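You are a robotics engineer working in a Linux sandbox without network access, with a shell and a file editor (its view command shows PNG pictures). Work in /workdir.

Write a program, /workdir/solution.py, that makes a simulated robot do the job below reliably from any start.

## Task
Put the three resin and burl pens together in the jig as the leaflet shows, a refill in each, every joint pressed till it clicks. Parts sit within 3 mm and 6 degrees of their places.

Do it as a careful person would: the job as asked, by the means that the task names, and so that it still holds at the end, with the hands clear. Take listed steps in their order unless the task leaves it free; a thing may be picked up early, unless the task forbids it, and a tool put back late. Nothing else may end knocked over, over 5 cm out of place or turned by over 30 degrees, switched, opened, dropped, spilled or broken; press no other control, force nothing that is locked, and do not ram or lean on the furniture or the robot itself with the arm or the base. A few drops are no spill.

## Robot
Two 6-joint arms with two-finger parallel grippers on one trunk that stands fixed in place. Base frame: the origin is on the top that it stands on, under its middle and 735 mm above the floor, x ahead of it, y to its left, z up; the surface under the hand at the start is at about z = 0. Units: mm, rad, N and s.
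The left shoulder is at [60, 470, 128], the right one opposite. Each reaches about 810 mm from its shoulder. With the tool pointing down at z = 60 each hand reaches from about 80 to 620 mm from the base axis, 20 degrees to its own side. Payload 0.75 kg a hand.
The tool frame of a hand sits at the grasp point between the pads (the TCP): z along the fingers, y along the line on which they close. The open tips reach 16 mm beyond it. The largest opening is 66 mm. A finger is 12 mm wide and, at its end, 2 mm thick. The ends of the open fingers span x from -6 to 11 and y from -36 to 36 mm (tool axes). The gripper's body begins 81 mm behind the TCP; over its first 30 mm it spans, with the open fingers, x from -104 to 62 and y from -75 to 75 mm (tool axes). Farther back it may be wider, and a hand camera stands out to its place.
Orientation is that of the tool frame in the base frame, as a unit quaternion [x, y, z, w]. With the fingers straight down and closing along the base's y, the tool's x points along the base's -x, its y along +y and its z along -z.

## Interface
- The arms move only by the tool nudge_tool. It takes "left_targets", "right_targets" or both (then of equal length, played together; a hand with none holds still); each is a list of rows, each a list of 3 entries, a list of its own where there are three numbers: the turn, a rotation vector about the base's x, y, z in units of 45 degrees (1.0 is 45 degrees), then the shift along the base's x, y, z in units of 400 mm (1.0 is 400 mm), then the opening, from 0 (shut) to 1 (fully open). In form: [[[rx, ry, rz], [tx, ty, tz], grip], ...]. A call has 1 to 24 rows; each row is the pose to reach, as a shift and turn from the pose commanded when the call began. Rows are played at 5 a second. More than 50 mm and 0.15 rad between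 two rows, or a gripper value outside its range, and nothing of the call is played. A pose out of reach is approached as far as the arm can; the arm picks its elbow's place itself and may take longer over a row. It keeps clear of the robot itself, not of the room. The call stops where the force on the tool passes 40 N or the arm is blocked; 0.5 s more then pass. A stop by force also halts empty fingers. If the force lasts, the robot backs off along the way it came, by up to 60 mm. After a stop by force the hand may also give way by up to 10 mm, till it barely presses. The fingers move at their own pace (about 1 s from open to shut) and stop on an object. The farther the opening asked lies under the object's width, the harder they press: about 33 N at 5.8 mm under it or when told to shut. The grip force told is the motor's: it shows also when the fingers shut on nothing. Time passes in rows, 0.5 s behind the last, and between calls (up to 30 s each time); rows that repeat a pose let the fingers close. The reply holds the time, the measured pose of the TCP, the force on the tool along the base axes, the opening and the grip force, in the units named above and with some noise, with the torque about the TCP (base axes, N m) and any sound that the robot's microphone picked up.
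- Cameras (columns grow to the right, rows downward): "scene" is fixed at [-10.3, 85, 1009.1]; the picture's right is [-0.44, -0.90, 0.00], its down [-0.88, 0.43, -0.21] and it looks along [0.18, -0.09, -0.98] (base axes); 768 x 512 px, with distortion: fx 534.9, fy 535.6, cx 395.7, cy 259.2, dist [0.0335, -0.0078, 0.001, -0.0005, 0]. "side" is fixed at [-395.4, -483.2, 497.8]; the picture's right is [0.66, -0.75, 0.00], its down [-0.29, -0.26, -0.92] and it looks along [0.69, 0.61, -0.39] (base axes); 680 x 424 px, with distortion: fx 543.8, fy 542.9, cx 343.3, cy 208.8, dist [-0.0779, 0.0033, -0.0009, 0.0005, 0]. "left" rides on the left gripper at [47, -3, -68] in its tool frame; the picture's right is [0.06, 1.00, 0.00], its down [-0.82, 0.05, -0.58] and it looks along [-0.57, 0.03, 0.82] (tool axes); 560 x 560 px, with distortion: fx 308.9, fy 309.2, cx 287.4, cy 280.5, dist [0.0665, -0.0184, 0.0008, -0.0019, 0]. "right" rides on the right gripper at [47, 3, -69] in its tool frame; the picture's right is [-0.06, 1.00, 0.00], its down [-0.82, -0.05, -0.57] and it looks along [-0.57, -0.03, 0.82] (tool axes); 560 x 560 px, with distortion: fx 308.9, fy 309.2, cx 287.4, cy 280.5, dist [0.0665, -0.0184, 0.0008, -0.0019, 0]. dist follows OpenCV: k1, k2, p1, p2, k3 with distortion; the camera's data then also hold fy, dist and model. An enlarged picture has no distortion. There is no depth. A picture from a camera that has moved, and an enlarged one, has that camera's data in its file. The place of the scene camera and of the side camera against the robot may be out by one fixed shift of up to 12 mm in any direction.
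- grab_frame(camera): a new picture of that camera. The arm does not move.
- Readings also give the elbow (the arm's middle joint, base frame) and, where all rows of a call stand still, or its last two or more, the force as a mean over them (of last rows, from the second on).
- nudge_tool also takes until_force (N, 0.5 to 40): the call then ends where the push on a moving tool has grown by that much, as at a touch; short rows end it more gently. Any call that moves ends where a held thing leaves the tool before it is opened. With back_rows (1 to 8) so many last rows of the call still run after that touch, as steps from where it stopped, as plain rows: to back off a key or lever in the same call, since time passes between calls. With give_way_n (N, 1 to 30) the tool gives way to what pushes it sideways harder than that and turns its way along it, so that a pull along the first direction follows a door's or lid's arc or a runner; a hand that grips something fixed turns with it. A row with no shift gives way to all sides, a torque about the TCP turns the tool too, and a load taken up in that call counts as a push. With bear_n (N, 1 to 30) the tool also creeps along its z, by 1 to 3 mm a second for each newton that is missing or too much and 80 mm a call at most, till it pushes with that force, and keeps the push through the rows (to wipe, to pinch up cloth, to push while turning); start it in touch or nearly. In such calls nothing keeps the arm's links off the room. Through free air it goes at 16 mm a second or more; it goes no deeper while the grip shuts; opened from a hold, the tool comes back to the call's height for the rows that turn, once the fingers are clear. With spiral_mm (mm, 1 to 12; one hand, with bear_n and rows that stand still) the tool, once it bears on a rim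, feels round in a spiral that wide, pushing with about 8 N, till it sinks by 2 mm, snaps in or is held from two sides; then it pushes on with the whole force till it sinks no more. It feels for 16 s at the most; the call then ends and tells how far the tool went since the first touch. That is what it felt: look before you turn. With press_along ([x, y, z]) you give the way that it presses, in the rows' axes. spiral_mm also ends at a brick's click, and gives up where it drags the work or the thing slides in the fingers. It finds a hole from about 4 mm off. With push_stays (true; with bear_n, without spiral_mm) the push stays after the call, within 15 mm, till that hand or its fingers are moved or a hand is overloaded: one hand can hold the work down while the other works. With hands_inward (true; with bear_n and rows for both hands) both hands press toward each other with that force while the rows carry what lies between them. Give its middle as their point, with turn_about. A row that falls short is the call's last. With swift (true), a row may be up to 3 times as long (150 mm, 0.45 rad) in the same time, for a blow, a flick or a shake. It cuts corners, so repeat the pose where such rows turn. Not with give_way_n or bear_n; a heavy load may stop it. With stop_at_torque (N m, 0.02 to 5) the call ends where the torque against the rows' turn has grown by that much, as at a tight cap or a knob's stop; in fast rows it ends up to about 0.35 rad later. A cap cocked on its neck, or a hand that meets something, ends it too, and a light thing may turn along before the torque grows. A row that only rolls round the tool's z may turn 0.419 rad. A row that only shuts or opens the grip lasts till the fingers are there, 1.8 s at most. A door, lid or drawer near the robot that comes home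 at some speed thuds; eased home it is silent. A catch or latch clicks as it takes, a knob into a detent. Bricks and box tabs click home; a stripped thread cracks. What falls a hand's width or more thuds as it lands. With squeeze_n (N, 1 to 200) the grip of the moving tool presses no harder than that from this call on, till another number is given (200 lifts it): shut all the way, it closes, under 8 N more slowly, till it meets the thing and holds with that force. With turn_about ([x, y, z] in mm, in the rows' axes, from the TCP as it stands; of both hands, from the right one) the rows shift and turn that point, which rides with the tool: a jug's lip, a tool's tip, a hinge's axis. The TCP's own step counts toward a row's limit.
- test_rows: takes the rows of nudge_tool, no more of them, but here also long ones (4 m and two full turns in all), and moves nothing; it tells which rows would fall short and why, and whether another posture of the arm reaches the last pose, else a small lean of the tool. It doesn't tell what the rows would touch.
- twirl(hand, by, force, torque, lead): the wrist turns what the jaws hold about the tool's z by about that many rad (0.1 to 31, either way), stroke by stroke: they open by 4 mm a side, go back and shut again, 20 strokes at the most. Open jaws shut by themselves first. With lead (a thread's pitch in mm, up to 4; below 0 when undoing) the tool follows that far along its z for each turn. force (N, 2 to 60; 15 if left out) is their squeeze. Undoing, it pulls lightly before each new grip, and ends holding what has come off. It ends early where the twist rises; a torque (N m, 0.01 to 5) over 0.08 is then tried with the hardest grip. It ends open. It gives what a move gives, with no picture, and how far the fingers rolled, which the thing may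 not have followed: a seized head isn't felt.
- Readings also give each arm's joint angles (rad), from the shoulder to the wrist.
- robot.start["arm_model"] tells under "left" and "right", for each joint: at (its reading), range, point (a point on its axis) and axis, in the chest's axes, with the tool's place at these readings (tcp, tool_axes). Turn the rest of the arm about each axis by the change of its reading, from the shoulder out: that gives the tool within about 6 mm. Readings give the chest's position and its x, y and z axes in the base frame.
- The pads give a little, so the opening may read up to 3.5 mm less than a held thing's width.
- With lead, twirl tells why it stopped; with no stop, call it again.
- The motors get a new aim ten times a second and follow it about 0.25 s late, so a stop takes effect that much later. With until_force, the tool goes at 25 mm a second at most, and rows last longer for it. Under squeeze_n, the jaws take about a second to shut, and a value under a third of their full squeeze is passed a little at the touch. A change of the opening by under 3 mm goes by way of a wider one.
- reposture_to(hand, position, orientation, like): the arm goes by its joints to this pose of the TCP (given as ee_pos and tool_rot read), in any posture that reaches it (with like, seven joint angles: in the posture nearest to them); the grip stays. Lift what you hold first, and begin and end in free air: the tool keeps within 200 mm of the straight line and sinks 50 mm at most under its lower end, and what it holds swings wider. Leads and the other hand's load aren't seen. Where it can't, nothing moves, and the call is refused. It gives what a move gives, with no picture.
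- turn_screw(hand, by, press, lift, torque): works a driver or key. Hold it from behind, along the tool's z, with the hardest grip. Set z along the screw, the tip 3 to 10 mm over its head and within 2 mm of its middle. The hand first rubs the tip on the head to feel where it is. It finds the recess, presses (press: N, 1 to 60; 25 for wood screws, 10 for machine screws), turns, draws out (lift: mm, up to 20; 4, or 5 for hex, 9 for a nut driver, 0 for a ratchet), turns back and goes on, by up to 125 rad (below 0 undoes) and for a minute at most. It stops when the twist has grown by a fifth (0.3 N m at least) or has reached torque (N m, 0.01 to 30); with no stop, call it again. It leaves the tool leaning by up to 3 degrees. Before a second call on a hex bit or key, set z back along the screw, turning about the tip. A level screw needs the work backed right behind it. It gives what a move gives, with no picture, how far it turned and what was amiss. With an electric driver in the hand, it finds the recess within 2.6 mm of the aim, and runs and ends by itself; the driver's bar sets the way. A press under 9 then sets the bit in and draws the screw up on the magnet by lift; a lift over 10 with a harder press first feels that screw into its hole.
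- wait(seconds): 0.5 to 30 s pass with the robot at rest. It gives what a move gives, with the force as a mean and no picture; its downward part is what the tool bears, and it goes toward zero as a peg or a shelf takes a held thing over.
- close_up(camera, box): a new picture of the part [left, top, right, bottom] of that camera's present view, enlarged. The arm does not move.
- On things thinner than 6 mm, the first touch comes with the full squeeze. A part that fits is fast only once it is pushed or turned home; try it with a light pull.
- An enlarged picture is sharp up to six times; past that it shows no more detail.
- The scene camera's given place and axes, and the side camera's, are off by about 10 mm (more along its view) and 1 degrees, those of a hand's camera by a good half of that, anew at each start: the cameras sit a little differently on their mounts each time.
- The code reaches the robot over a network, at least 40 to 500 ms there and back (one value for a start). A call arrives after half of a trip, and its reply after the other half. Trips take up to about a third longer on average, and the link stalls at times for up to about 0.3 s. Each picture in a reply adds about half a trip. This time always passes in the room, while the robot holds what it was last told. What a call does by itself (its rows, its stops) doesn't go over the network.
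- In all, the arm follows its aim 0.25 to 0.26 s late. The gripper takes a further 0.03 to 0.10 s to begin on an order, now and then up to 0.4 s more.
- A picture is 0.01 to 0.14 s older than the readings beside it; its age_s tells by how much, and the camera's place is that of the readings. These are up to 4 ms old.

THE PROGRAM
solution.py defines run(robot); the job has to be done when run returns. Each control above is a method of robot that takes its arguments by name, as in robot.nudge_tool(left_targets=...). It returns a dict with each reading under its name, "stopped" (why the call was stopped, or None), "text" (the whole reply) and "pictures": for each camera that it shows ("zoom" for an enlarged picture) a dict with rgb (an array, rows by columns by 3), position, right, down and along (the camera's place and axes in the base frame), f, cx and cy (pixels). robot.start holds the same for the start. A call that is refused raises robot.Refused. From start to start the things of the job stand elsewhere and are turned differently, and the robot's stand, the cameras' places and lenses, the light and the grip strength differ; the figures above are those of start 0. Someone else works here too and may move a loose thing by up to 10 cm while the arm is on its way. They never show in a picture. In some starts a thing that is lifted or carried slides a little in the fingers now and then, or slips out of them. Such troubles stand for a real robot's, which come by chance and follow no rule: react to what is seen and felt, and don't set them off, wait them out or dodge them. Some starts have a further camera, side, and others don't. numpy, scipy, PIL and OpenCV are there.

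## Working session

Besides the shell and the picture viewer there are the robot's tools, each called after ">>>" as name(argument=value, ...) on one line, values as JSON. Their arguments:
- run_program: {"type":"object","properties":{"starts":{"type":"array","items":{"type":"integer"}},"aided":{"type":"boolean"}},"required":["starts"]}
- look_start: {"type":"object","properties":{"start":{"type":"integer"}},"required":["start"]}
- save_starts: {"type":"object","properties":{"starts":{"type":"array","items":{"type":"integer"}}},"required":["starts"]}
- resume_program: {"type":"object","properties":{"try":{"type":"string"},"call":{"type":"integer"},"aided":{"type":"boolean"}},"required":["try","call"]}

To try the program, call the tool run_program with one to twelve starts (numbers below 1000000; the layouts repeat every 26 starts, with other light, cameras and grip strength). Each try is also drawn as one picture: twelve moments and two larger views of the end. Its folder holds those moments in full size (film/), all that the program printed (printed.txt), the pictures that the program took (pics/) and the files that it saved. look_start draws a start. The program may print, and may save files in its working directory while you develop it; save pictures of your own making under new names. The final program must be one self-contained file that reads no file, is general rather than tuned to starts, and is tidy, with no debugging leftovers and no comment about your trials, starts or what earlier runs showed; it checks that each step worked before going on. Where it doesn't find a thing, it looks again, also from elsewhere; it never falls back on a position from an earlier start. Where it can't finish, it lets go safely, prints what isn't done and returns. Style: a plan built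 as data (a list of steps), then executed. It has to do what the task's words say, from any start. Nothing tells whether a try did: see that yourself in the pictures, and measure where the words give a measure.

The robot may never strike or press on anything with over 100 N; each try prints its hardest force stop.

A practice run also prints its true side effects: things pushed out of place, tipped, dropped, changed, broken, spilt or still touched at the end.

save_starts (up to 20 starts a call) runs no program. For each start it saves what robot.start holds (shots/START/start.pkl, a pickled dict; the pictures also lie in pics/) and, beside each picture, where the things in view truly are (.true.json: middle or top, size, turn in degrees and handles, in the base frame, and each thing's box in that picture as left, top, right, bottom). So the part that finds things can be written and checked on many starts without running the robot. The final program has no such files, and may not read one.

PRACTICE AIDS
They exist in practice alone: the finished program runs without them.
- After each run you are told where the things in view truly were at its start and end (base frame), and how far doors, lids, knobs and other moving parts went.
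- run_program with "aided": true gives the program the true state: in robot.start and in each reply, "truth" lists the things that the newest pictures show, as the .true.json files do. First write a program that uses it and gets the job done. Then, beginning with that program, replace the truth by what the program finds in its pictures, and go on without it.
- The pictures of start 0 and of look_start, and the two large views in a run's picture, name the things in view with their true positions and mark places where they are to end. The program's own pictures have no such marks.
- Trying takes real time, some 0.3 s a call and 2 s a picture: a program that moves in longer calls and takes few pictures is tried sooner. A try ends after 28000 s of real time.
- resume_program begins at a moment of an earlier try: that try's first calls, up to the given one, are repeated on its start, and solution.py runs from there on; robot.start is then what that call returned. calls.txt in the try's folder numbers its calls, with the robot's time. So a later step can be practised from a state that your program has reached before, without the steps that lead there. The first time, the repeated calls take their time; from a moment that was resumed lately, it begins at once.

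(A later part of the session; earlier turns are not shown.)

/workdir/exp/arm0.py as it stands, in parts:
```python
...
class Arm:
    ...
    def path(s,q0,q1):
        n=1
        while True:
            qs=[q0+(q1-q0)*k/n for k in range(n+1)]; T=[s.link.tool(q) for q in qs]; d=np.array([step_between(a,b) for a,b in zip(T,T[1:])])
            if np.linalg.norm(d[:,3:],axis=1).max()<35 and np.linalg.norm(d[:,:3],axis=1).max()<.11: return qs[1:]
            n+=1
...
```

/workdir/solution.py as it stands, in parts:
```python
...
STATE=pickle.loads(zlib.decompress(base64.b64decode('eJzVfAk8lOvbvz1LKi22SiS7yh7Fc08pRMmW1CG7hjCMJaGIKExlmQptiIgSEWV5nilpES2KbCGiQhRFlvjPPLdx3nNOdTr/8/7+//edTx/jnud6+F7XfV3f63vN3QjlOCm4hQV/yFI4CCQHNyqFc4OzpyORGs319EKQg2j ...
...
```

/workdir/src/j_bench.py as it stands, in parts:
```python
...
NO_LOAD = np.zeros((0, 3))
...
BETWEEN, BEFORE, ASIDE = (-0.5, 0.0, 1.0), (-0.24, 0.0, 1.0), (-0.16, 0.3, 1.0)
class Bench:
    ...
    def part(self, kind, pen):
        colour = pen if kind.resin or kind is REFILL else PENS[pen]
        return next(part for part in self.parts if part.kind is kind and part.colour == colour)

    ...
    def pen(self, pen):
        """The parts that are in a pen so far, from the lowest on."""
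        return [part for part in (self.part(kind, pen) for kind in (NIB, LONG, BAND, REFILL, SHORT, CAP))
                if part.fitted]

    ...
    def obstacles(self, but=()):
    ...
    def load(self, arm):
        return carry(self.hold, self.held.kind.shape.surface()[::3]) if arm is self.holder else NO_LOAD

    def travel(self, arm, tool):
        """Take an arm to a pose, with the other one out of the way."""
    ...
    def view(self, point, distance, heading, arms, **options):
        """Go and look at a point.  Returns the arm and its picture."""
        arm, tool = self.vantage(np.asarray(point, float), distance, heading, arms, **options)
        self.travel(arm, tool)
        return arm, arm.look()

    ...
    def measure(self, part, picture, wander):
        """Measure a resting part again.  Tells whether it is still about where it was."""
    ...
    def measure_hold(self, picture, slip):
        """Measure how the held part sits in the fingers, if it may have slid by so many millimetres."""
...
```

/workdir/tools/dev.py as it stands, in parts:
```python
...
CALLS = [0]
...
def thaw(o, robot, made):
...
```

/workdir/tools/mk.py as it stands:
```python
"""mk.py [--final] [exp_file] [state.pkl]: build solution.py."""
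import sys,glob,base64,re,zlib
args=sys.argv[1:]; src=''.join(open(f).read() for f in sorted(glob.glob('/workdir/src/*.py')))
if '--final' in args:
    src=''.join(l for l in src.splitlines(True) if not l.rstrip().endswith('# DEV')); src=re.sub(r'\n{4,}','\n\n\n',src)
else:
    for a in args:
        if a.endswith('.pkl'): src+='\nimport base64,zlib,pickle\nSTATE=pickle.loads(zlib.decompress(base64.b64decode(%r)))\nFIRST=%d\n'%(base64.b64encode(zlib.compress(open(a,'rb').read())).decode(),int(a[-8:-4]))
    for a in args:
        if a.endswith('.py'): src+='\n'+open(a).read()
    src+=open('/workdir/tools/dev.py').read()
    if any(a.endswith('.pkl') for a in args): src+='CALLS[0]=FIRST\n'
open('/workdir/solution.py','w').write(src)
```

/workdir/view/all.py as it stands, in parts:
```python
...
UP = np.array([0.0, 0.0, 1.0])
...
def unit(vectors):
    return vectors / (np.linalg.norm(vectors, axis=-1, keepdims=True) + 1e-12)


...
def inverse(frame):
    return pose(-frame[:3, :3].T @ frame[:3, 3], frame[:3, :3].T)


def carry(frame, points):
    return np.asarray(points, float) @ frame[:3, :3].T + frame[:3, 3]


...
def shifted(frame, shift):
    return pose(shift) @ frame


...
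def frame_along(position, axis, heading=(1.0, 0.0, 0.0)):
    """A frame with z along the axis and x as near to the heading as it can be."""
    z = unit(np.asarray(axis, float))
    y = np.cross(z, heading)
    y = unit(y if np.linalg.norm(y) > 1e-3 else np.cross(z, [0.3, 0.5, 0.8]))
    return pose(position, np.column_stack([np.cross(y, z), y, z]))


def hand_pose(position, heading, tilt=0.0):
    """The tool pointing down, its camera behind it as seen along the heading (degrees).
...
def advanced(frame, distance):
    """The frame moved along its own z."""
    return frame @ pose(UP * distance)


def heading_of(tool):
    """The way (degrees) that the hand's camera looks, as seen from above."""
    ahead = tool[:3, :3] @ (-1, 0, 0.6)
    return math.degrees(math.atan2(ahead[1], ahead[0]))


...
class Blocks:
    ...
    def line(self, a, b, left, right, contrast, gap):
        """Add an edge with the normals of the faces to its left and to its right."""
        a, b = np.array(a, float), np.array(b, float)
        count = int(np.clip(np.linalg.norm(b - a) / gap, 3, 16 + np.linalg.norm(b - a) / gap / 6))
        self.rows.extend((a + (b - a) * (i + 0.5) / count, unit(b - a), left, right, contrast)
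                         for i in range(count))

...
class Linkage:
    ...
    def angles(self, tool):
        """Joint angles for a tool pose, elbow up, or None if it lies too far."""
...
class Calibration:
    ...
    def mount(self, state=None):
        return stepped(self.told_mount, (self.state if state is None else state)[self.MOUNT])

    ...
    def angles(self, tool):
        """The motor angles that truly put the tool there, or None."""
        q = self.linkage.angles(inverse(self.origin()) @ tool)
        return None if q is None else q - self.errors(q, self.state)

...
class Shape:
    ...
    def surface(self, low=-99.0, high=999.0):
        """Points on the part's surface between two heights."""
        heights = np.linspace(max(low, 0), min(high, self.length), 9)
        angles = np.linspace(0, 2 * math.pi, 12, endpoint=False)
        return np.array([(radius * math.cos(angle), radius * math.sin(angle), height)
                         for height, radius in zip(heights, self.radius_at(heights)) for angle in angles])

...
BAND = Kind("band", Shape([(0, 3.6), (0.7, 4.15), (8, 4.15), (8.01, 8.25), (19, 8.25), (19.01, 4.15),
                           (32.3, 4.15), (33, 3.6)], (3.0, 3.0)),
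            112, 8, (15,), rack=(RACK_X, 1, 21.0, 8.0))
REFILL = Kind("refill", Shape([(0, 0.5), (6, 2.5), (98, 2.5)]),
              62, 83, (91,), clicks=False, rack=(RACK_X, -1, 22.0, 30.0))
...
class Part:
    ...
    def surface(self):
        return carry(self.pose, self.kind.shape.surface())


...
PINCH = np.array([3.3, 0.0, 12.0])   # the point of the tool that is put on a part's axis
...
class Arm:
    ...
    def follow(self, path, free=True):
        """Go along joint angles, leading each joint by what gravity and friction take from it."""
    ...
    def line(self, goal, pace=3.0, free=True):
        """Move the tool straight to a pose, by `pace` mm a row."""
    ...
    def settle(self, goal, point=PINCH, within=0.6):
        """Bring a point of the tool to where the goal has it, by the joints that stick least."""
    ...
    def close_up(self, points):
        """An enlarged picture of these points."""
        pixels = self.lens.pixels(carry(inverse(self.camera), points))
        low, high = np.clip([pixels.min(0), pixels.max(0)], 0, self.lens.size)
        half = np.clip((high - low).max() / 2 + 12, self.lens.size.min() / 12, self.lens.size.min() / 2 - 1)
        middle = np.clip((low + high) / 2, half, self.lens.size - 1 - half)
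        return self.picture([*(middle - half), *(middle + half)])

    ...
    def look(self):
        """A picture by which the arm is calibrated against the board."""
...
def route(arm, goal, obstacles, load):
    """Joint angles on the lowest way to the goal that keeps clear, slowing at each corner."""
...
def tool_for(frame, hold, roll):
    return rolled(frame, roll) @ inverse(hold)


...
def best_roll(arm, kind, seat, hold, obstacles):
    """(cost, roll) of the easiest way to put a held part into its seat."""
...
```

```bash
cd /workdir && cat runs/020_start0/out.txt | cut -c1-200 | grep -v '^  File\|^    \|settle'
```

```text
== checkpoint 222 gold band cpu 1
   look 224 left 189/227 [-0.  0. -0.] [ 0.1 -0.1  0.6]
   fit 225 held gold band 83/113 [-67.   37.9 206.6] axis [-6.1 10. ] change [ 0.1 -0.1  0. ] [1.6 0.  0.2]
   fit 225 jig 134/140 [ 0.4 -0.1 -0.1] axis [-0.  0.] -0.0
   fit 226 teal long barrel 103/154 [-18.   61.6  61.9] axis [ 0.3 -0. ] moved [ 0.8 -0.2 -0.1]
   put roll -60 cost 0.0 tilt 0
   fit 228 held gold band 81/113 [-16.9  60.7 143.2] axis [0.  0.2] change [ 0.  -0.5 -0. ] [0.1 0.  0.1]
   fit 228 teal long barrel 89/145 [-18.4  61.4  61.8] axis [ 0.2 -0.1] moved [-0.5 -0.3 -0. ]
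   bear 3 [-0.4 -0.   8. ] pinch [-1.1  1.2] [ 2.8  3.3 -6.  -3.7  6.5 -1.8] 14.8
   bear 6 [-1.4 -0.   7.6] pinch [-2.1  1.2] [ 2.8  2.6 -5.4  0.3  3.6 -1.7] 14.8
   bear 9 [-1.7  0.5  7. ] pinch [-2.3  1.6] [ 2.8  1.4 -3.9  0.3 -0.6 -1.8] 14.8
   bear 12 [-2.7  1.4  0.9] pinch [-3.2  2.4] [ 2.9 -7.8 -9.2  2.3  0.9 -1.7] 14.8
   ! call 237 ['heard: snap'] None
   bear 14 [-1.1 -0.6 -1.2] pinch [-1.7  0.6] [ 1.7 -4.5 -0.4  2.2  0.7 -1.7] 14.8
   bear 16 [-0.3 -0.4 -1.7] pinch [-1.   0.7] [ 1.  -3.4  3.8  0.2 -3.6 -2.6] 14.4
   bear 16 [-0.2 -0.5 -1.8] pinch [-0.9  0.6] [ 0.9 -3.6  5.1  0.3 -4.6 -2.8] 14.4
   bear 6 [-0.  -0.3 -1.6] pinch [-0.7  0.9] [ 0.2 -1.5  2.9  0.3 -2.5 -0.5] 14.4
   bear 0 [-0.  -0.2 -1.4] pinch [-0.7  1. ] [ 0.1 -1.2  2.5  0.3 -2.4 -0.6] 14.4
   fit 244 gold band 107/148 [-19.2  62.3 112.2] axis [-0.5  0.4] moved [-0.9  0.6  0.2]
== checkpoint 244 silver band cpu 1
   take silver band left (15, 0, 0) roll -45 cost 0.45
   look 247 left 102/115 [ 0. -0. -0.] [-0.   0.1 -0.1]
   fit 247 silver band 81/150 [ 73.4 159.8  20.9] axis [-0.5 -0.2] moved [ 0.2 -0.3 -0.1]
   fit 249 silver band 108/148 [ 73.3 159.6  21.2] axis [-0.3  0.2] moved [-0.1 -0.   0.2]
   width 15.6 hold error [ 0.2  0.3 -0.4]
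== checkpoint 256 silver band held cpu 2
   look 258 left 116/144 [-0.  0.  0.] [ 0.1 -0.1 -0. ]
   fit 259 held silver band 88/117 [-71.6 -17.2 201.9] axis [-4.6 12.9] change [ 0.  -2.2  0. ] [ 1.   0.1 -0.3]
   fit 259 jig 82/90 [ 0.4 -0.4 -0.1] axis [ 0. -0.] -0.0
   fit 260 red long barrel 105/154 [-18.1  -0.6  61.6] axis [0.3 0. ] moved [ 0.6 -0.   0.2]
   put roll -70 cost 0.01 tilt 2
   fit 262 held silver band 81/117 [-18.1   0.6 144.2] axis [0.2 0.4] change [ 0.  -0.4 -0. ] [ 0.1 -0.   0.1]
   fit 262 red long barrel 80/135 [-18.5  -0.3  61.6] axis [ 0.1 -0.2] moved [-0.6  0.1 -0. ]
   bear 3 [0.  0.3 7.9] pinch [-0.2  0.8] [ 0.4 -1.6  1.2 -1.5 -2.4  3.2] 15.6
   bear 6 [-0.9  2.4  1.3] pinch [-1.   2.6] [  0.3 -10.4  -5.2  -1.5  -5.2   3.2] 15.6
   ! call 267 ['heard: snap'] None
   bear 9 [ 0.3 -0.6  0.1] pinch [ 0.  -0.1] [ 0.7 -5.8  5.4 -1.5 -2.4  3.7] 15.6
   bear 16 [-0.4  0.3 -0.7] pinch [-0.6  0.8] [ 0.2  0.4 -1.9  0.5  0.2 -0.9] 15.6
   bear 16 [-0.6  0.6 -0.8] pinch [-0.8  1.1] [ 0.3  0.3 -0.9  0.5 -2.6 -0.8] 15.6
   bear 6 [-0.9  0.8 -0.6] pinch [-1.1  1.3] [ 0.7  0.8 -0.8  0.6 -4.2 -0.4] 15.6
   bear 0 [-0.6  0.7 -0.4] pinch [-0.8  1.2] [ 0.2 -0.2  0.8  0.6 -4.9  1. ] 15.6
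   fit 274 silver band 62/149 [-18.   -0.9 112.1] axis [ 0.3 -0.1] moved [ 0.8 -0.6  0.1]
== checkpoint 274 black band cpu 2
   take black band left (15, 12, 0) roll -45 cost 1.11
   look 277 left 167/183 [ 0.  0. -0.] [ 0.   0.3 -0.3]
   fit 277 black band 75/150 [ 73.3 211.5  20.9] axis [-0.4  0.3] moved [ 0.  -0.3 -0.1]
   fit 279 black band 103/145 [ 73.5 211.5  21.3] axis [-0.2  0.1] moved [ 0.4 -0.1  0.4]
   width 15.6 hold error [0.2 0.5 0.3]
== checkpoint 288 black band held cpu 3
   look 290 left 167/206 [0. 0. 0.] [ 0.1 -0.3 -0. ]
   fit 291 held black band 69/117 [-72.5 -73.7 206.4] axis [ 0.4 -0.9] change [ 0.1  1.7 -0. ] [-0.1  0.  -1.5]
   fit 291 jig 54/77 [ 0.1  0.8 -0.1] axis [ 0. -0.] 0.3
   fit 292 purple long barrel 107/154 [-17.9 -62.2  62. ] axis [ 0.1 -0.5] moved [ 0.6 -1.1 -0. ]
   put roll -70 cost 0.0 tilt 13
   fit 294 held black band 63/117 [-17.4 -63.1 136.9] axis [-0.1 -0.9] change [ 0.1 -0.1  0. ] [ 0.1  0.  -0. ]
   fit 294 purple long barrel 96/150 [-17.9 -62.4  61.9] axis [-0.3 -0.5] moved [-0.4 -0.2 -0.1]
   bear 3 [-0.9  2.7  5.5] pinch [-0.9  2.9] [  0.5  -5.4  -1.5  -2.2 -10.9  -1.3] 15.6
   ! call 303 ['heard: snap'] None
   bear 6 [-1.4  2.9 -0.8] pinch [-1.4  3.1] [-0.3 -6.2 -7.6  1.5 -6.1 -1. ] 15.6
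   bear 16 [-1.9  1.6 -1.5] pinch [-2.1  1.9] [ 5.2  1.2 -2.7 -7.7 -6.9  5.7] 15.6
   bear 16 [-2.2  1.6 -1.6] pinch [-2.4  1.9] [  4.8   0.1   1.2  -5.6 -11.6   5.2] 15.6
   bear 6 [-1.1  1.1 -1.4] pinch [-1.2  1.5] [ 0.5  1.8 -1.7  1.4 -4.5  3. ] 15.6
   bear 0 [-0.5  0.8 -1.1] pinch [-0.7  1.2] [ 1.   0.7  0.2 -1.7 -4.3  3.4] 15.6
   fit 310 black band 102/147 [-20.5 -58.7 112.3] axis [-1.3  1.6] moved [-2.7  3.5  0.3]
== checkpoint 310 teal refill cpu 4
   take teal refill left (91, 36, 0) roll -60 cost 1.46
   look 313 left 231/244 [ 0. -0.  0.] [ 0.2 -0.6 -0.2]
   fit 313 teal refill 84/106 [  72.6 -160.    22. ] axis [-1.5 -0.8] moved [-2.9 -1.4  0. ]
   fit 315 teal refill 45/106 [  72.8 -158.7   22.5] axis [-1.9 -0.6] moved [-0.6  1.7  0.4]
   width 3.9 hold error [ 1.   0.2 -0.6]
== checkpoint 324 teal refill held cpu 4
   look 326 left 131/146 [-0.  -0.1 -0.1] [-0.2  0.1  0.1]
   fit 327 held teal refill 78/126 [-107.    80.2  197.8] axis [ 11.6 -19.2] change [-0.1 -1.   0. ] [-0.8  0.   0.9]
   fit 327 jig 141/156 [ 0.3  0.1 -0.2] axis [-0.  0.] 0.0
   fit 328 gold band 92/149 [-18.2  62.1 112.3] axis [-0.1  0.3] moved [ 1.3 -0.4  0.2]
   put roll -60 cost 0.0 tilt 35
   fit 330 held teal refill 55/88 [-18.   61.5 157.5] axis [-0.  -0.1] change [ 0.   0.5 -0. ] [-0.9  0.1  0.4]
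   fit 330 gold band 22/29 [-18.5  62.1 112.3] axis [-0.3  0.3] moved [-0.4 -0.1 -0. ]
   ! call 337 ['heard: pop'] None
   lowered [ 0.9 -0.2  0.8]
== checkpoint 344 red refill cpu 5
   take red refill right (91, 12, 0) roll 45 cost 0.91
   look 349 right 179/202 [-0.  0.  0.] [ 0.  -0.  -0.1]
   fit 349 red refill 90/106 [  72.8 -212.7   22. ] axis [ 1.2 -1.4] moved [ 1.8 -3.1 -0. ]
   fit 351 red refill 60/106 [  72.7 -212.1   22.1] axis [ 1.5 -1.5] moved [0.5 0.4 0.1]
   width 3.9 hold error [-0.6  0.3 -0.9]
== checkpoint 355 red refill held cpu 5
   look 357 right 191/204 [ 0.  0. -0.] [-0.2 -0.   0.5]
   fit 358 held red refill 67/122 [-78.7  -0.1 188.1] axis [-0.3 -0.4] change [-0.2 -0.2 -0. ] [-1.3 -0.3  1.1]
   fit 358 jig 76/87 [ 0.3  0.2 -0.1] axis [-0.  0.] 0.0
   fit 359 silver band 99/151 [-18.4   0.2 112.2] axis [-0.2 -0.2] moved [-0.7  0.4  0.1]
   put roll 70 cost 0.39 tilt 12
   fit 361 held red refill 45/89 [-19.8   0.6 170.8] axis [ 0.  -0.2] change [-0.1 -0.  -0. ] [0.  0.2 0.2]
   fit 361 silver band 101/156 [-18.5   0.1 112.2] axis [-0.1 -0.2] moved [-0.1 -0.   0. ]
   lowered [ 6.6  8.  27.8]
   ! call 382 ["right hand out of reach, approached as far as the arm can: row 1 (row 1: the arm can't take that pose from this posture; short by 0.0 mm and 0.07 rad)"] None
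== checkpoint 384 purple refill cpu 6
   take purple refill right (91, 0, 0) roll 45 cost 0.02
   look 387 right 198/215 [-0. -0.  0.] [-0.1 -0.  -0.3]
   fit 387 purple refill 89/106 [  74.4 -263.6   22. ] axis [ 0.8 -0.4] moved [ 2.8 -0.3 -0. ]
   fit 389 purple refill 34/106 [  74.  -263.8   22.2] axis [ 0.1 -0.9] moved [-1.6 -1.   0.2]
   width 3.9 hold error [-1.  -0.5  9.4]
== checkpoint 398 purple refill held cpu 6
   look 400 right 233/269 [-0.   0.1  0. ] [0.2 0.1 0.2]
   fit 401 held purple refill 77/87 [  36.  -103.8  187.6] axis [-3.6 -5.3] change [-0.   5.7  0. ] [-10.3   0.4   2.6]
   fit 401 jig 188/209 [-0.1  0.1  0. ] axis [ 0. -0.] -0.0
   fit 402 black band 103/150 [-20.8 -58.3 112.2] axis [-1.   1.9] moved [ 0.5  1.1 -0. ]
   put roll 70 cost 0.01 tilt 7
   fit 404 held purple refill 35/76 [-21.  -49.  158.9] axis [-2.9 -2.1] change [-0.6 -2.3 -0. ] [ 3.4 -0.5  0.4]
   fit 404 black band 73/155 [-20.6 -58.3 112.2] axis [-1.3  1.6] moved [-0.  -0.1 -0.1]
   lowered [ 2.7  6.8 -9.6]
== checkpoint 422 teal short barrel cpu 7
   take teal short barrel right (27, 24, 0) roll 30 cost 1.03
   look 425 right 53/73 [ 0.  0. -0.] [-0.   0.1  0.3]
   fit 425 teal short barrel 90/130 [ 119.9 -202.1   17.7] axis [-0.1  0.1] moved [-0.9 -0.2 -0.3]
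   fit 427 teal short barrel 101/131 [ 119.8 -202.    18. ] axis [-0.2 -0.2] moved [-0.2 -0.1  0.2]
   width 13.7 hold error [-8.6  2.7  6.7]
== checkpoint 436 teal short barrel held cpu 8
   look 438 right 314/355 [ 0.  -0.1 -0. ] [-0.1 -0.1 -0.2]
   fit 439 held teal short barrel 82/96 [ 28.   12.4 208.6] axis [0.8 0.1] change [-0.1  0.4 -0. ] [-0.6  0.1 -0.3]
   fit 439 jig 30/40 [-0.2 -0.2  0.1] axis [-0. -0.] 0.0
   fit 440 gold band 9/146 [-15.7  64.2 112.3] axis [1.9 1.9] moved [ 4.6  3.3 -0. ]
Traceback (most recent call last):
<run_path>.Trouble: its pen is not as it was
```

View /workdir/runs/020_start0/film.png

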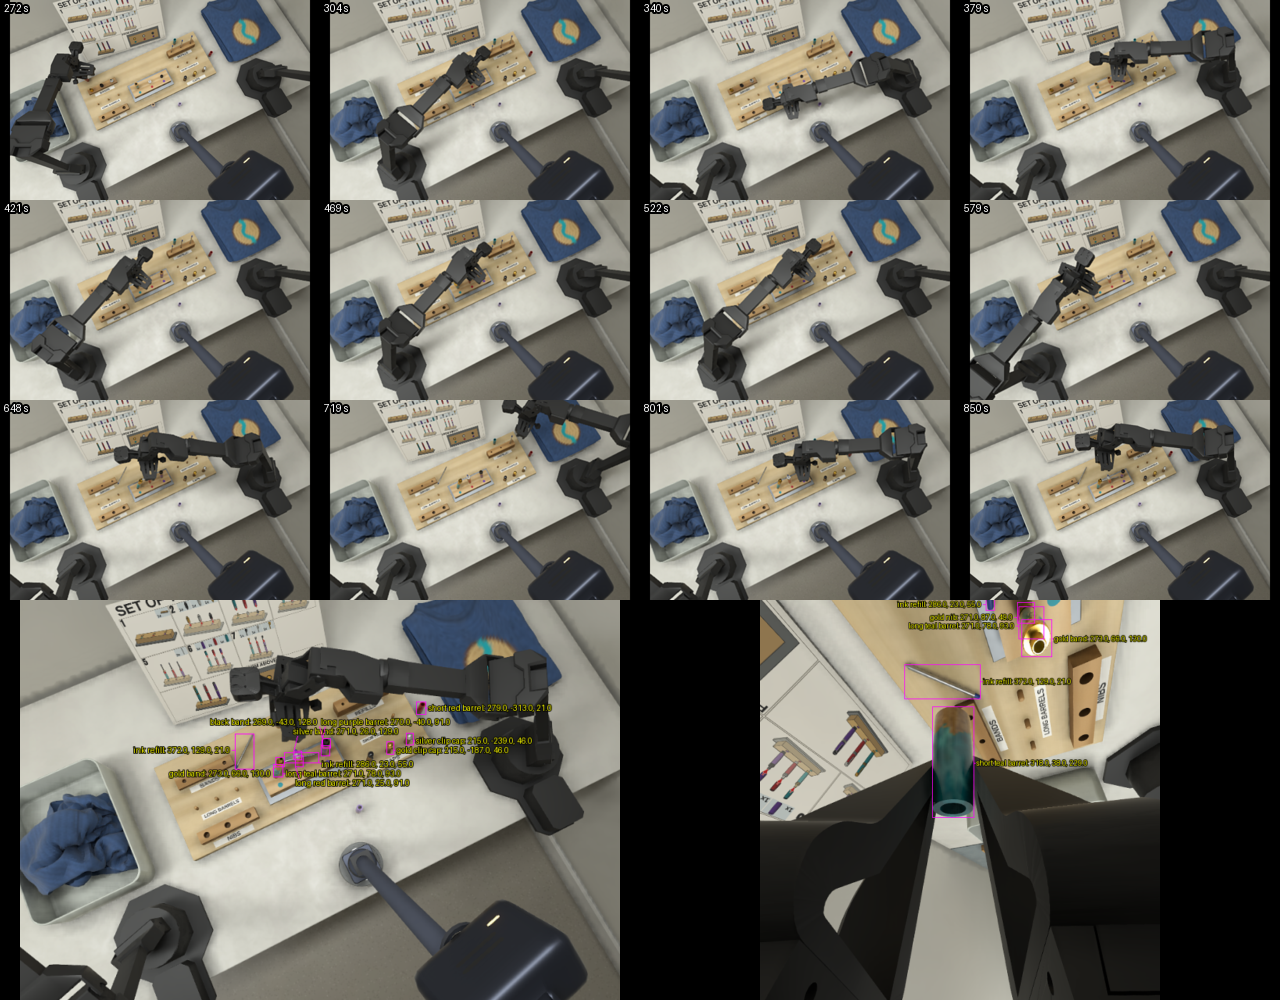

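```bash
cd /workdir && awk '/checkpoint 310/,/checkpoint 436/' runs/020_start0/out.txt | grep 'settle\|check\|lowered\|!\|width' | cut -c1-120 | tr '\n' ';' | sed 's/   settle//g; s/==/\n==/g'; python3 tools/ov.py 020 313 315 327 330 336 344; python3 - <<'E'
import pickle
L=pickle.load(open('/workdir/runs/020_start0/log.pkl','rb'))
print([ (e['call']) for e in L if e['kind']=='pic' and e['call']>310])
E
```

```text
== checkpoint 310 teal refill cpu 4; [-0.6  0.4 -4.4]; [ 1.4 -1.2  2.2]; [-0.7 -0.4  0.2]; [ 0.4 -0.3 -1.9]; [-0.2  0.1 -2.3];   width 3.9 hold error [ 1.   0.2 -0.6];
== checkpoint 324 teal refill held cpu 4; [-1.5  0.2 -0.9]; [ 0.2  0.8 -0.9]; [-0.5 -0.  -0.5]; [-0.4 -0.2 -0.6];   ! call 337 ['heard: pop'] None; [-0.7 -0.5  1.4]; [-0.   1.6 -0.3]; [-0.8  0.7  0.1]; [-0.6  0.4  0.2];   lowered [ 0.9 -0.2  0.8];
== checkpoint 344 red refill cpu 5; [-0.3 -0.1 -0.9];   width 3.9 hold error [-0.6  0.3 -0.9];
== checkpoint 355 red refill held cpu 5; [-0.5 -3.2  0.5]; [ 1.1  0.9 -0.6]; [ 0.  -1.1 -0.6]; [ 0.  -1.  -1.1]; [0.9 0.8 1. ]; [ -4.   -5.2 -30. ]; [ -4.3  -4.6 -29.6]; [ -4.1  -3.8 -28.7]; [ -3.6  -3.3 -28.2]; [ -3.9  -2.9 -27.9];   lowered [ 6.6  8.  27.8];   ! call 382 ["right hand out of reach, approached as far as the arm can: row 1 (row 1: the arm can't take that pose fr;
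== checkpoint 384 purple refill cpu 6; [0.6 1.  4.5]; [0.5 0.5 6.2]; [ 1.1 -0.1  7.7]; [1.6 0.7 9.1]; [1.2 1.  9.3];   width 3.9 hold error [-1.  -0.5  9.4];
== checkpoint 398 purple refill held cpu 6; [-0.7 -2.1 11.8]; [-1.1 -1.9 13.9]; [-1.3 -1.9 14.3]; [-1.3 -2.1 14.8]; [-1.6 -2.7 14.1]; [-1.7 -3.7  5.8]; [-1.4 -2.5  8.6]; [-1.2 -2.5  8.8]; [-0.9 -3.1  9.5]; [-1.1 -4.3  9.9];   lowered [ 2.7  6.8 -9.6];
== checkpoint 422 teal short barrel cpu 7; [-5.9 -1.2  6.7]; [-7.4 -1.6  6.2]; [-8.4 -1.4  5.8]; [-7.9 -1.2  6.4]; [-8.2 -1.4  6.2];   width 13.7 hold error [-8.6  2.7  6.7];
== checkpoint 436 teal short barrel held cpu 8;no 336 [313, 315, 327, 330, 344]
[313, 315, 326, 327, 328, 330, 335, 344, 349, 351, 357, 358, 359, 361, 368, 384, 387, 389, 400, 401, 402, 404, 411, 422, 425, 427, 438, 439, 440]
```

View /workdir/view/m.png

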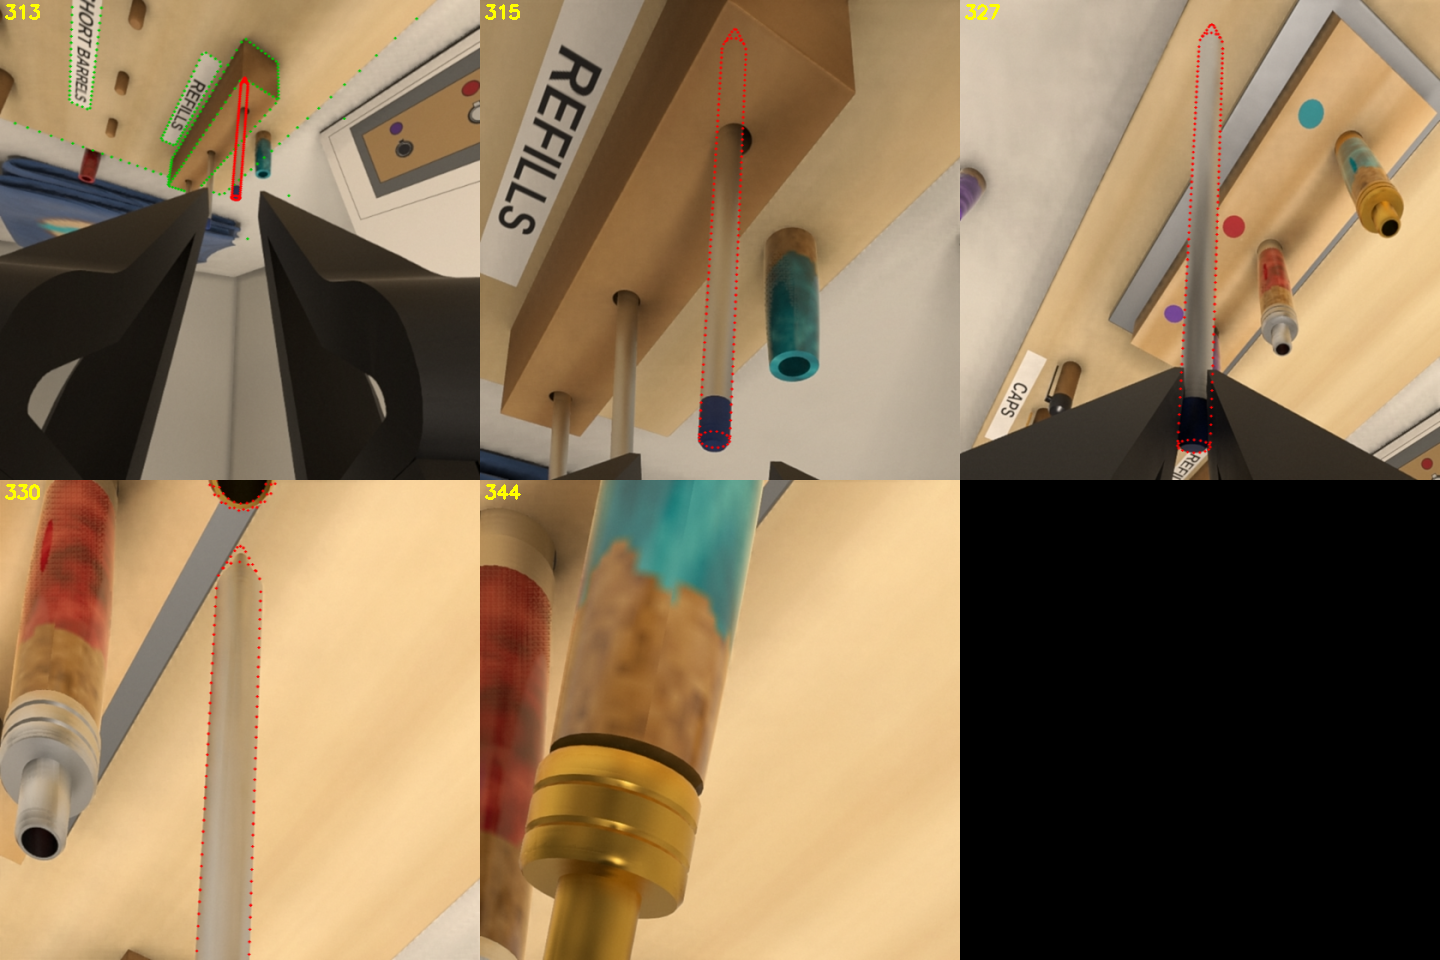

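```bash
cd /workdir && python3 tools/ov.py 020 335 358 361 368 384 389; python3 - <<'E'
import pickle,sys
sys.path.insert(0,'/workdir/tools')
from lib import *
L=pickle.load(open('/workdir/runs/020_start0/log.pkl','rb'))
for e in L:
    if e['kind']=='move' and (331<=e['call']<=343 or 366<=e['call']<=386):
        t=e['text']; f=[l for l in t.split('\n') if l.startswith(e['hand']+'_ft_force')]
        print(e['call'],carry(e['tool'],PINCH),(e['cmd']-e['q'])*1e3,e['q'],e['width'],f[0].split(':')[1])
E
```

```text
331 [-16.93  60.4  238.04] [ -0.6  -16.23  -5.72  -4.56  -5.92   2.84] [-1.11 -0.13  1.77  0.09  0.86 -0.07] 3.9  [2.0, -2.8, 2.7]
332 [-18.35  60.07 238.05] [  1.43  -9.46 -13.77  -1.28   2.97   3.45] [-1.11 -0.13  1.77  0.09  0.86 -0.08] 3.9  [-0.9, -2.3, 1.4]
333 [-17.91  60.71 237.73] [ -0.36  -9.9  -13.87  -1.34   1.96  -1.87] [-1.11 -0.13  1.77  0.09  0.86 -0.08] 3.9  [0.1, 0.7, -1.5]
334 [-17.93  60.73 237.73] [ -0.72 -12.08  -9.94  -0.38  -3.3   -1.59] [-1.11 -0.13  1.77  0.09  0.86 -0.08] 3.9  [-1.1, 0.9, 0.2]
336 [-16.95  58.25 237.13] [ 1.65 -1.69  0.14 -5.58  7.22  5.33] [-1.11 -0.14  1.8   0.09  0.81 -0.08] 3.9  [-0.9, 1.5, 5.0]
337 [-18.39  58.92 176.77] [ 2.01 -4.63 -5.83  2.49  0.54  0.43] [-1.11 -0.1   1.94  0.09  0.64 -0.09] 3.9  [0.4, -0.4, 3.1]
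338 [-17.24  60.78 151.92] [ -1.66 -13.63 -14.14  -1.8    2.09   0.12] [-1.11 -0.07  1.99  0.1   0.58 -0.09] 3.9  [3.2, -1.3, 1.4]
339 [-17.88  58.71 153.69] [  2.2  -13.2   -8.05  -2.78   0.29   5.59] [-1.11 -0.07  1.99  0.1   0.58 -0.1 ] 3.9  [0.5, -2.2, 1.1]
340 [-17.09  59.65 153.29] [ -1.86 -12.15 -12.18   0.89   4.42  -0.91] [-1.11 -0.07  1.99  0.1   0.58 -0.1 ] 3.9  [-0.1, -1.8, 0.8]
341 [-17.28  59.92 153.17] [  0.9  -12.63 -10.71  -7.52  -0.11   4.43] [-1.11 -0.07  1.99  0.11  0.58 -0.1 ] 3.9  [0.0, 1.5, -0.1]
342 [-17.84  59.47 153.29] [  0.81 -12.95  -9.75  -1.32  -0.74   4.16] [-1.11 -0.07  1.99  0.1   0.58 -0.1 ] 12.9  [-0.2, -1.4, 0.6]
343 [-26.12  73.36 175.28] [ -1.23 -13.43 -10.68   3.64  -3.49  -3.85] [-1.12 -0.14  1.99  0.1   0.66 -0.1 ] 12.9  [0.1, -1.1, -0.2]
366 [-18.39   1.22 236.31] [ -0.03 -23.3   -5.52  -1.31  -9.47   1.14] [ 1.18  0.58  0.66  0.    1.67 -0.03] 3.9  [-0.5, -0.8, -1.4]
367 [-17.52   2.57 238.44] [  0.67 -16.79  -9.11  -1.75   2.45   1.88] [ 1.17  0.58  0.65  0.    1.66 -0.03] 3.9  [2.8, 7.5, 5.2]
369 [-17.42   2.73 236.74] [-0.19 -9.8   5.54  0.29 -1.36 -2.69] [ 1.17  0.55  0.72  0.    1.61 -0.04] 3.9  [0.8, 2.7, 6.4]
370 [-15.44   5.59 211.44] [ 0.61 26.03 21.32  1.74  9.27  0.73] [ 1.17  0.46  0.96  0.    1.39 -0.04] 4.3  [2.9, 5.6, 20.6]
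371 [-13.59   7.22 183.62] [ 2.17 17.19 19.08  2.97  7.27  1.91] [ 1.17  0.48  1.03  0.    1.33 -0.04] 3.9  [2.9, 5.3, 17.1]
372 [-13.16   7.03 183.71] [ 2.46 18.83 18.94  4.49  9.69  1.99] [ 1.17  0.47  1.03 -0.    1.33 -0.04] 3.9  [3.3, 5.6, 17.4]
373 [-13.3    6.56 183.23] [ 2.42 15.8  20.83  4.89  2.92  2.17] [ 1.17  0.48  1.03 -0.    1.33 -0.04] 3.9  [2.1, 3.2, 16.7]
374 [-13.1    6.26 183.23] [ 3.23 16.83 21.89  4.01  4.82  2.74] [ 1.17  0.48  1.03  0.    1.33 -0.05] 3.9  [1.1, 3.2, 17.8]
375 [-13.48   5.83 182.34] [ 1.8  18.39 13.79  7.08  8.17  1.54] [ 1.17  0.47  1.03 -0.    1.33 -0.04] 3.9  [1.1, 0.7, 16.3]
376 [-14.04   4.95 182.15] [ 3.47 22.69 15.52  2.09 10.17  2.94] [ 1.17  0.47  1.04  0.    1.33 -0.05] 4.3  [0.0, -3.1, 14.9]
377 [-13.97   5.32 181.76] [ 3.43 17.85 16.87  1.58  5.04  2.2 ] [ 1.17  0.47  1.03  0.    1.33 -0.04] 3.9  [1.2, 1.2, 16.4]
378 [-13.87   4.8  181.67] [ 4.67 20.67 20.51  2.48  5.52  2.44] [ 1.17  0.47  1.04  0.    1.33 -0.04] 3.9  [2.3, 2.1, 17.8]
379 [-13.68   4.87 181.48] [ 3.68 16.47 18.71  3.11  1.58  1.41] [ 1.17  0.48  1.03  0.    1.34 -0.04] 3.9  [-2.0, -5.1, 13.2]
380 [-13.68   4.19 180.67] [ 5.38 22.4  14.62  2.88  8.2   0.99] [ 1.17  0.47  1.04  0.    1.33 -0.04] 4.3  [-2.1, -4.8, 13.9]
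381 [-13.58   4.7  180.37] [ 4.27 19.1  10.35  2.33  9.31  1.07] [ 1.17  0.47  1.04  0.    1.33 -0.04] 3.9  [-1.7, -4.7, 12.7]
382 [-13.56   4.18 180.67] [ 3.87 20.19  9.77  4.45  7.8   0.66] [ 1.17  0.47  1.04  0.    1.33 -0.04] 12.9  [-1.2, -3.2, -1.8]
383 [-16.03  -3.23 201.44] [  -0.99   34.26 -117.92    4.89  113.87   -6.27] [ 1.17  0.4   1.1  -0.    1.29 -0.04] 12.9  [0.7, 1.6, -0.7]
385 [-15.94  -3.33 201.64] [  -0.71   34.42 -117.5     4.79  113.3    -5.98] [ 1.17  0.4   1.1  -0.    1.29 -0.04] 17.9  [1.3, 2.2, -0.3]
386 [  63.78 -282.74  165.66] [  2.75  28.91 -65.49  -5.91  79.16   2.56] [ 0.62 -0.13  1.9   0.03  1.11 -0.16] 17.9  [-2.9, -0.9, -1.6]
```

View /workdir/view/m.png

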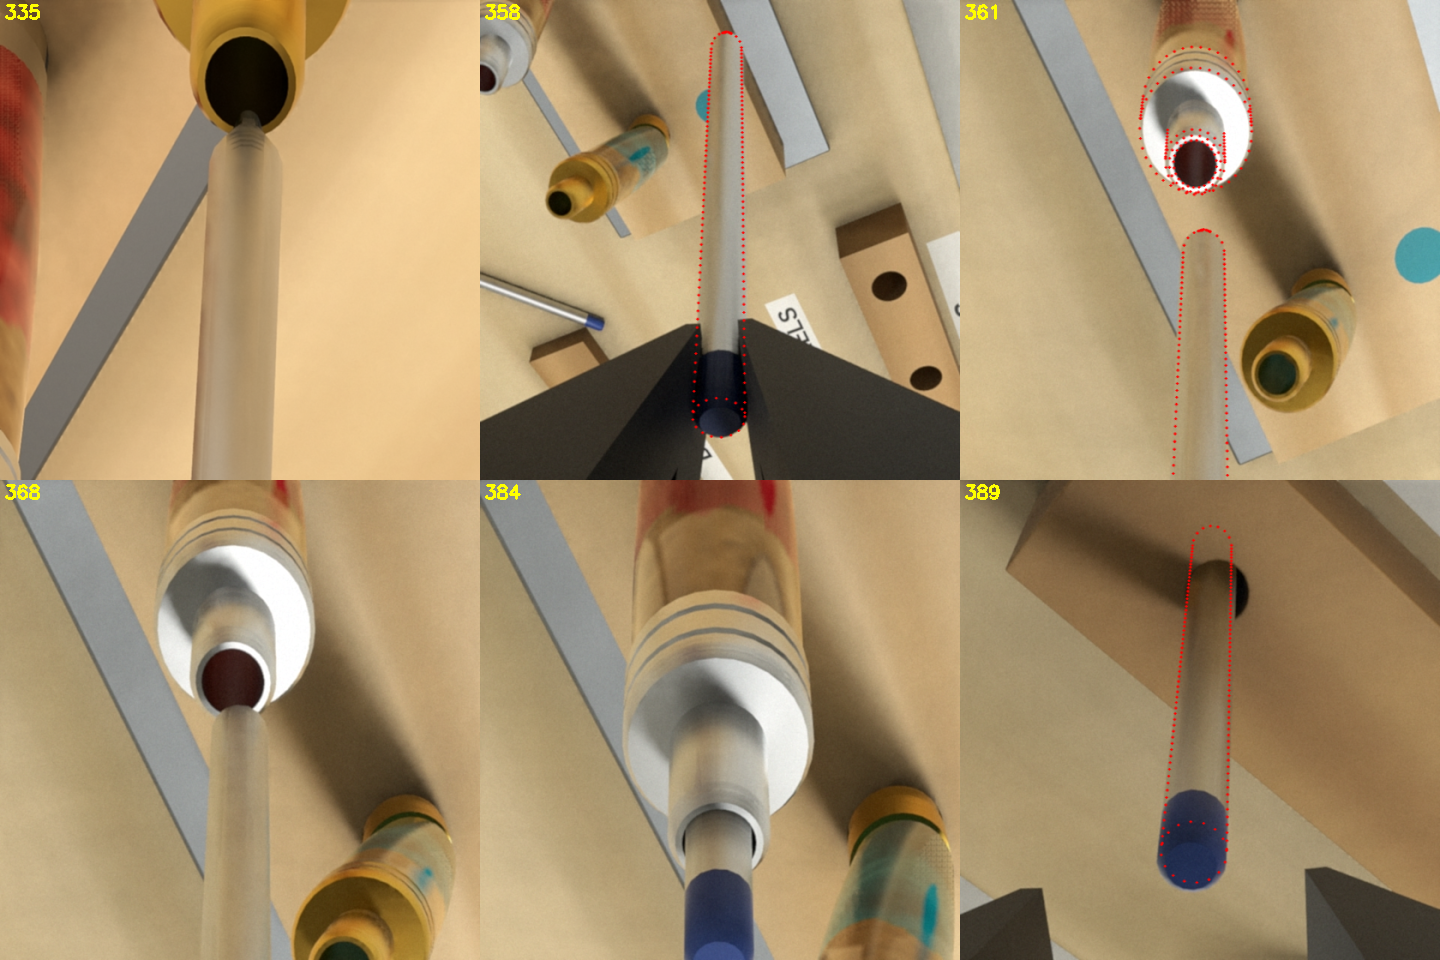

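```bash
cd /workdir && python3 - <<'E'
import pickle,sys
L=pickle.load(open('/workdir/runs/020_start0/log.pkl','rb'))
for e in L:
    if e['kind']=='move' and e['call'] in (382,):
        print(e['call'],e['text'])
E
cat > exp/r1.py <<'E'
def side_cam(bench, other, point, heading):
    tool = hand_pose((0,0,0), heading, 45)
    seen = other.calibration.mount()[:3,3] + 170*unit(np.array((-0.35,0,1.0)))
    tool = shifted(tool, point - carry(tool, seen))
    bench.parked=[a for a in bench.parked if a is not other]
    other.follow(route(other, other.angles(tool), bench.obstacles(), NO_LOAD))
    other.look()
def run(robot):
    bench = thaw(STATE, robot, {}); arm = bench.holder; part = bench.held; kind = REFILL; pen='red'
    other = [a for a in bench.arms if a is not arm][0]
    base = bench.part(BAND, pen); obstacles = bench.obstacles(but=bench.pen(pen))
    def seat():
        frame = advanced(base.pose, kind.seat - base.kind.seat)
        return frame_along(frame[:3, 3], frame[:3, 2], bench.jig[:3, 0])
    def held_points(high=999.0):
        return carry(arm.tool @ bench.hold, kind.shape.surface(high=high))
    roll = best_roll(arm, kind, seat(), bench.hold, obstacles)[1]
    mouth = carry(seat(), UP * kind.entry)
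    _, picture = bench.view(mouth, 230, heading_of(tool_for(seat(), bench.hold, roll)), [arm], sight=ASIDE, tilt=12)
    bench.measure_hold(arm.close_up(held_points()), 2.5)
    bench.measure(base, arm.close_up(base.surface()), 1.5)
    bench.travel(arm, tool_for(advanced(seat(), kind.entry + 20), bench.hold, roll))
    picture = arm.close_up(np.vstack([held_points(45), base.surface()]))
    bench.measure_hold(picture, 0.7); bench.measure(base, picture, 0.7)
    side_cam(bench, other, mouth, -25)
    tip = bench.hold[:3,3]
    def both(tag):
        print(tag, 'call', CALLS[0]+1, 'tip', carry(inverse(seat()), carry(arm.tool, tip)) - (0,0,kind.entry), 'axis', np.degrees((inverse(seat())@arm.tool@bench.hold)[:2,2]))
        arm.close_up(np.vstack([held_points(15), mouth - 12 * UP])); other.close_up(mouth + 12*np.vstack([np.eye(3),-np.eye(3)]))
    for k in range(3):
        start = tool_for(advanced(seat(), kind.entry + 1.5), bench.hold, roll)
        arm.line(start, 2); arm.settle(start, tip, 0.5); both('hover')
        arm.line(advanced(start @ bench.hold, -6) @ inverse(bench.hold), 0.5, free=False); both('down')
        arm.line(advanced(start @ bench.hold, 8) @ inverse(bench.hold), 1.5, free=False)
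E
python3 tools/mk.py exp/r1.py runs/020_start0/state_0355.pkl
```

```text
382 time: 710.2
left_ee_pos: [296.5, 530.6, 353.5]
left_tool_rot: [-0.122, 0.985, 0.017, 0.121]
left_ft_force: [-0.7, 0.6, 0.3]
left_mean force: [0.02, 0.25, 0.13]
left_ft_torque: [0.0, 0.0, -0.01]
left_width: 12.9
left_grip_force: 0.1
left_joint angles: [-0.248, -0.452, 0.0, 1.599, -0.002, 1.752, -0.003]
left_elbow: [-15.1, 450.9, 423.8]
right_ee_pos: [273.5, 34.2, 194.6]
right_tool_rot: [-0.563, 0.813, 0.079, 0.125]
right_ft_force: [-1.2, -3.2, -1.8]
right_mean force: [-0.8, -2.7, -0.75]
right_ft_torque: [0.11, 0.03, 0.02]
right_width: 12.9
right_grip_force: 0.1
right_joint angles: [1.171, 0.473, 0.0, 1.038, 0.0, 1.333, -0.042]
right_elbow: [133.9, -294.9, 367.8]
right hand out of reach, approached as far as the arm can: row 1 (row 1: the arm can't take that pose from this posture; short by 0.0 mm and 0.07 rad)
right joints allow a turn about the tool's z of: [2.967, -2.967]
chest position: [-0.0, -0.1, 127.8]
chest axes: [[1.0, 0.0, 0.0], [0.0, 1.0, 0.0], [0.0, 0.0, 1.0]]
```

>>> resume_program(try="020_start0", call=355)

```text
start 0: the program ran to its end; ended at 744 s after 48 calls; force stops 0; side effects: pn refill red is still touched; picture: runs/021_start0/film.png
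truly, at the start (base frame, mm): gold nib middle [217.0, 185.0, 41.0], turned -90.0 degrees; ink refill middle [363.0, -136.0, 71.0], turned -90.0 degrees; silver nib middle [217.0, 237.0, 41.0], turned -90.0 degrees; ink refill middle [364.0, -188.0, 71.0], turned -90.0 degrees; black nib middle [217.0, 289.0, 41.0], turned -90.0 degrees; ink refill middle [364.0, -239.0, 71.0], turned -90.0 degrees; long teal barrel middle [118.0, 171.0, 29.0], turned -33.0 degrees; gold band middle [363.0, 289.0, 38.0], turned -90.0 degrees; short teal barrel middle [410.0, -177.0, 39.0], turned 100.0 degrees; gold clip cap middle [215.0, -187.0, 46.0], turned -90.0 degrees; long red barrel middle [422.0, 290.0, 47.0], turned 25.0 degrees; silver band middle [363.0, 185.0, 38.0], turned -90.0 degrees; short red barrel middle [279.0, -313.0, 21.0], turned 137.0 degrees; silver clip cap middle [215.0, -239.0, 46.0], turned -90.0 degrees; long purple barrel middle [167.0, 58.0, 29.0], turned -35.0 degrees; black band middle [363.0, 237.0, 38.0], turned -90.0 degrees
truly, at the end (base frame, mm): gold nib middle [271.0, 87.0, 49.0], turned -103.0 degrees; ink refill middle [372.0, 129.0, 21.0], turned -140.0 degrees; silver nib middle [271.0, 25.0, 49.0], turned -102.0 degrees; ink refill middle [269.0, 26.0, 200.0], turned -63.0 degrees; black nib middle [271.0, -37.0, 49.0], turned -116.0 degrees; ink refill middle [364.0, -239.0, 71.0], turned -90.0 degrees; long teal barrel middle [271.0, 76.0, 92.0], turned -29.0 degrees; gold band middle [272.0, 63.0, 129.0], turned -138.0 degrees; short teal barrel middle [410.0, -177.0, 39.0], turned 100.0 degrees; gold clip cap middle [215.0, -187.0, 46.0], turned -90.0 degrees; long red barrel middle [271.0, 25.0, 91.0], turned -15.0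 degrees; silver band middle [271.0, 25.0, 129.0], turned -115.0 degrees; short red barrel middle [279.0, -313.0, 21.0], turned 137.0 degrees; silver clip cap middle [215.0, -239.0, 46.0], turned -90.0 degrees; long purple barrel middle [270.0, -35.0, 91.0], turned -53.0 degrees; black band middle [269.0, -33.0, 129.0], turned -114.0 degrees
hover call 371 tip [-8.3  2.2 10.2] axis [-0.1 -0.7]
down call 375 tip [-9.   1.5  7. ] axis [ 0.  -0.8]
hover call 384 tip [-6.3  2.9  6.6] axis [ 0.1 -0.8]
down call 388 tip [-5.8  2.8  4.9] axis [-0.1 -1. ]
hover call 397 tip [-4.7  1.8  5.6] axis [ 0.3 -0.4]
down call 401 tip [-4.2  3.1  3.7] axis [-0.2 -1.2]
```

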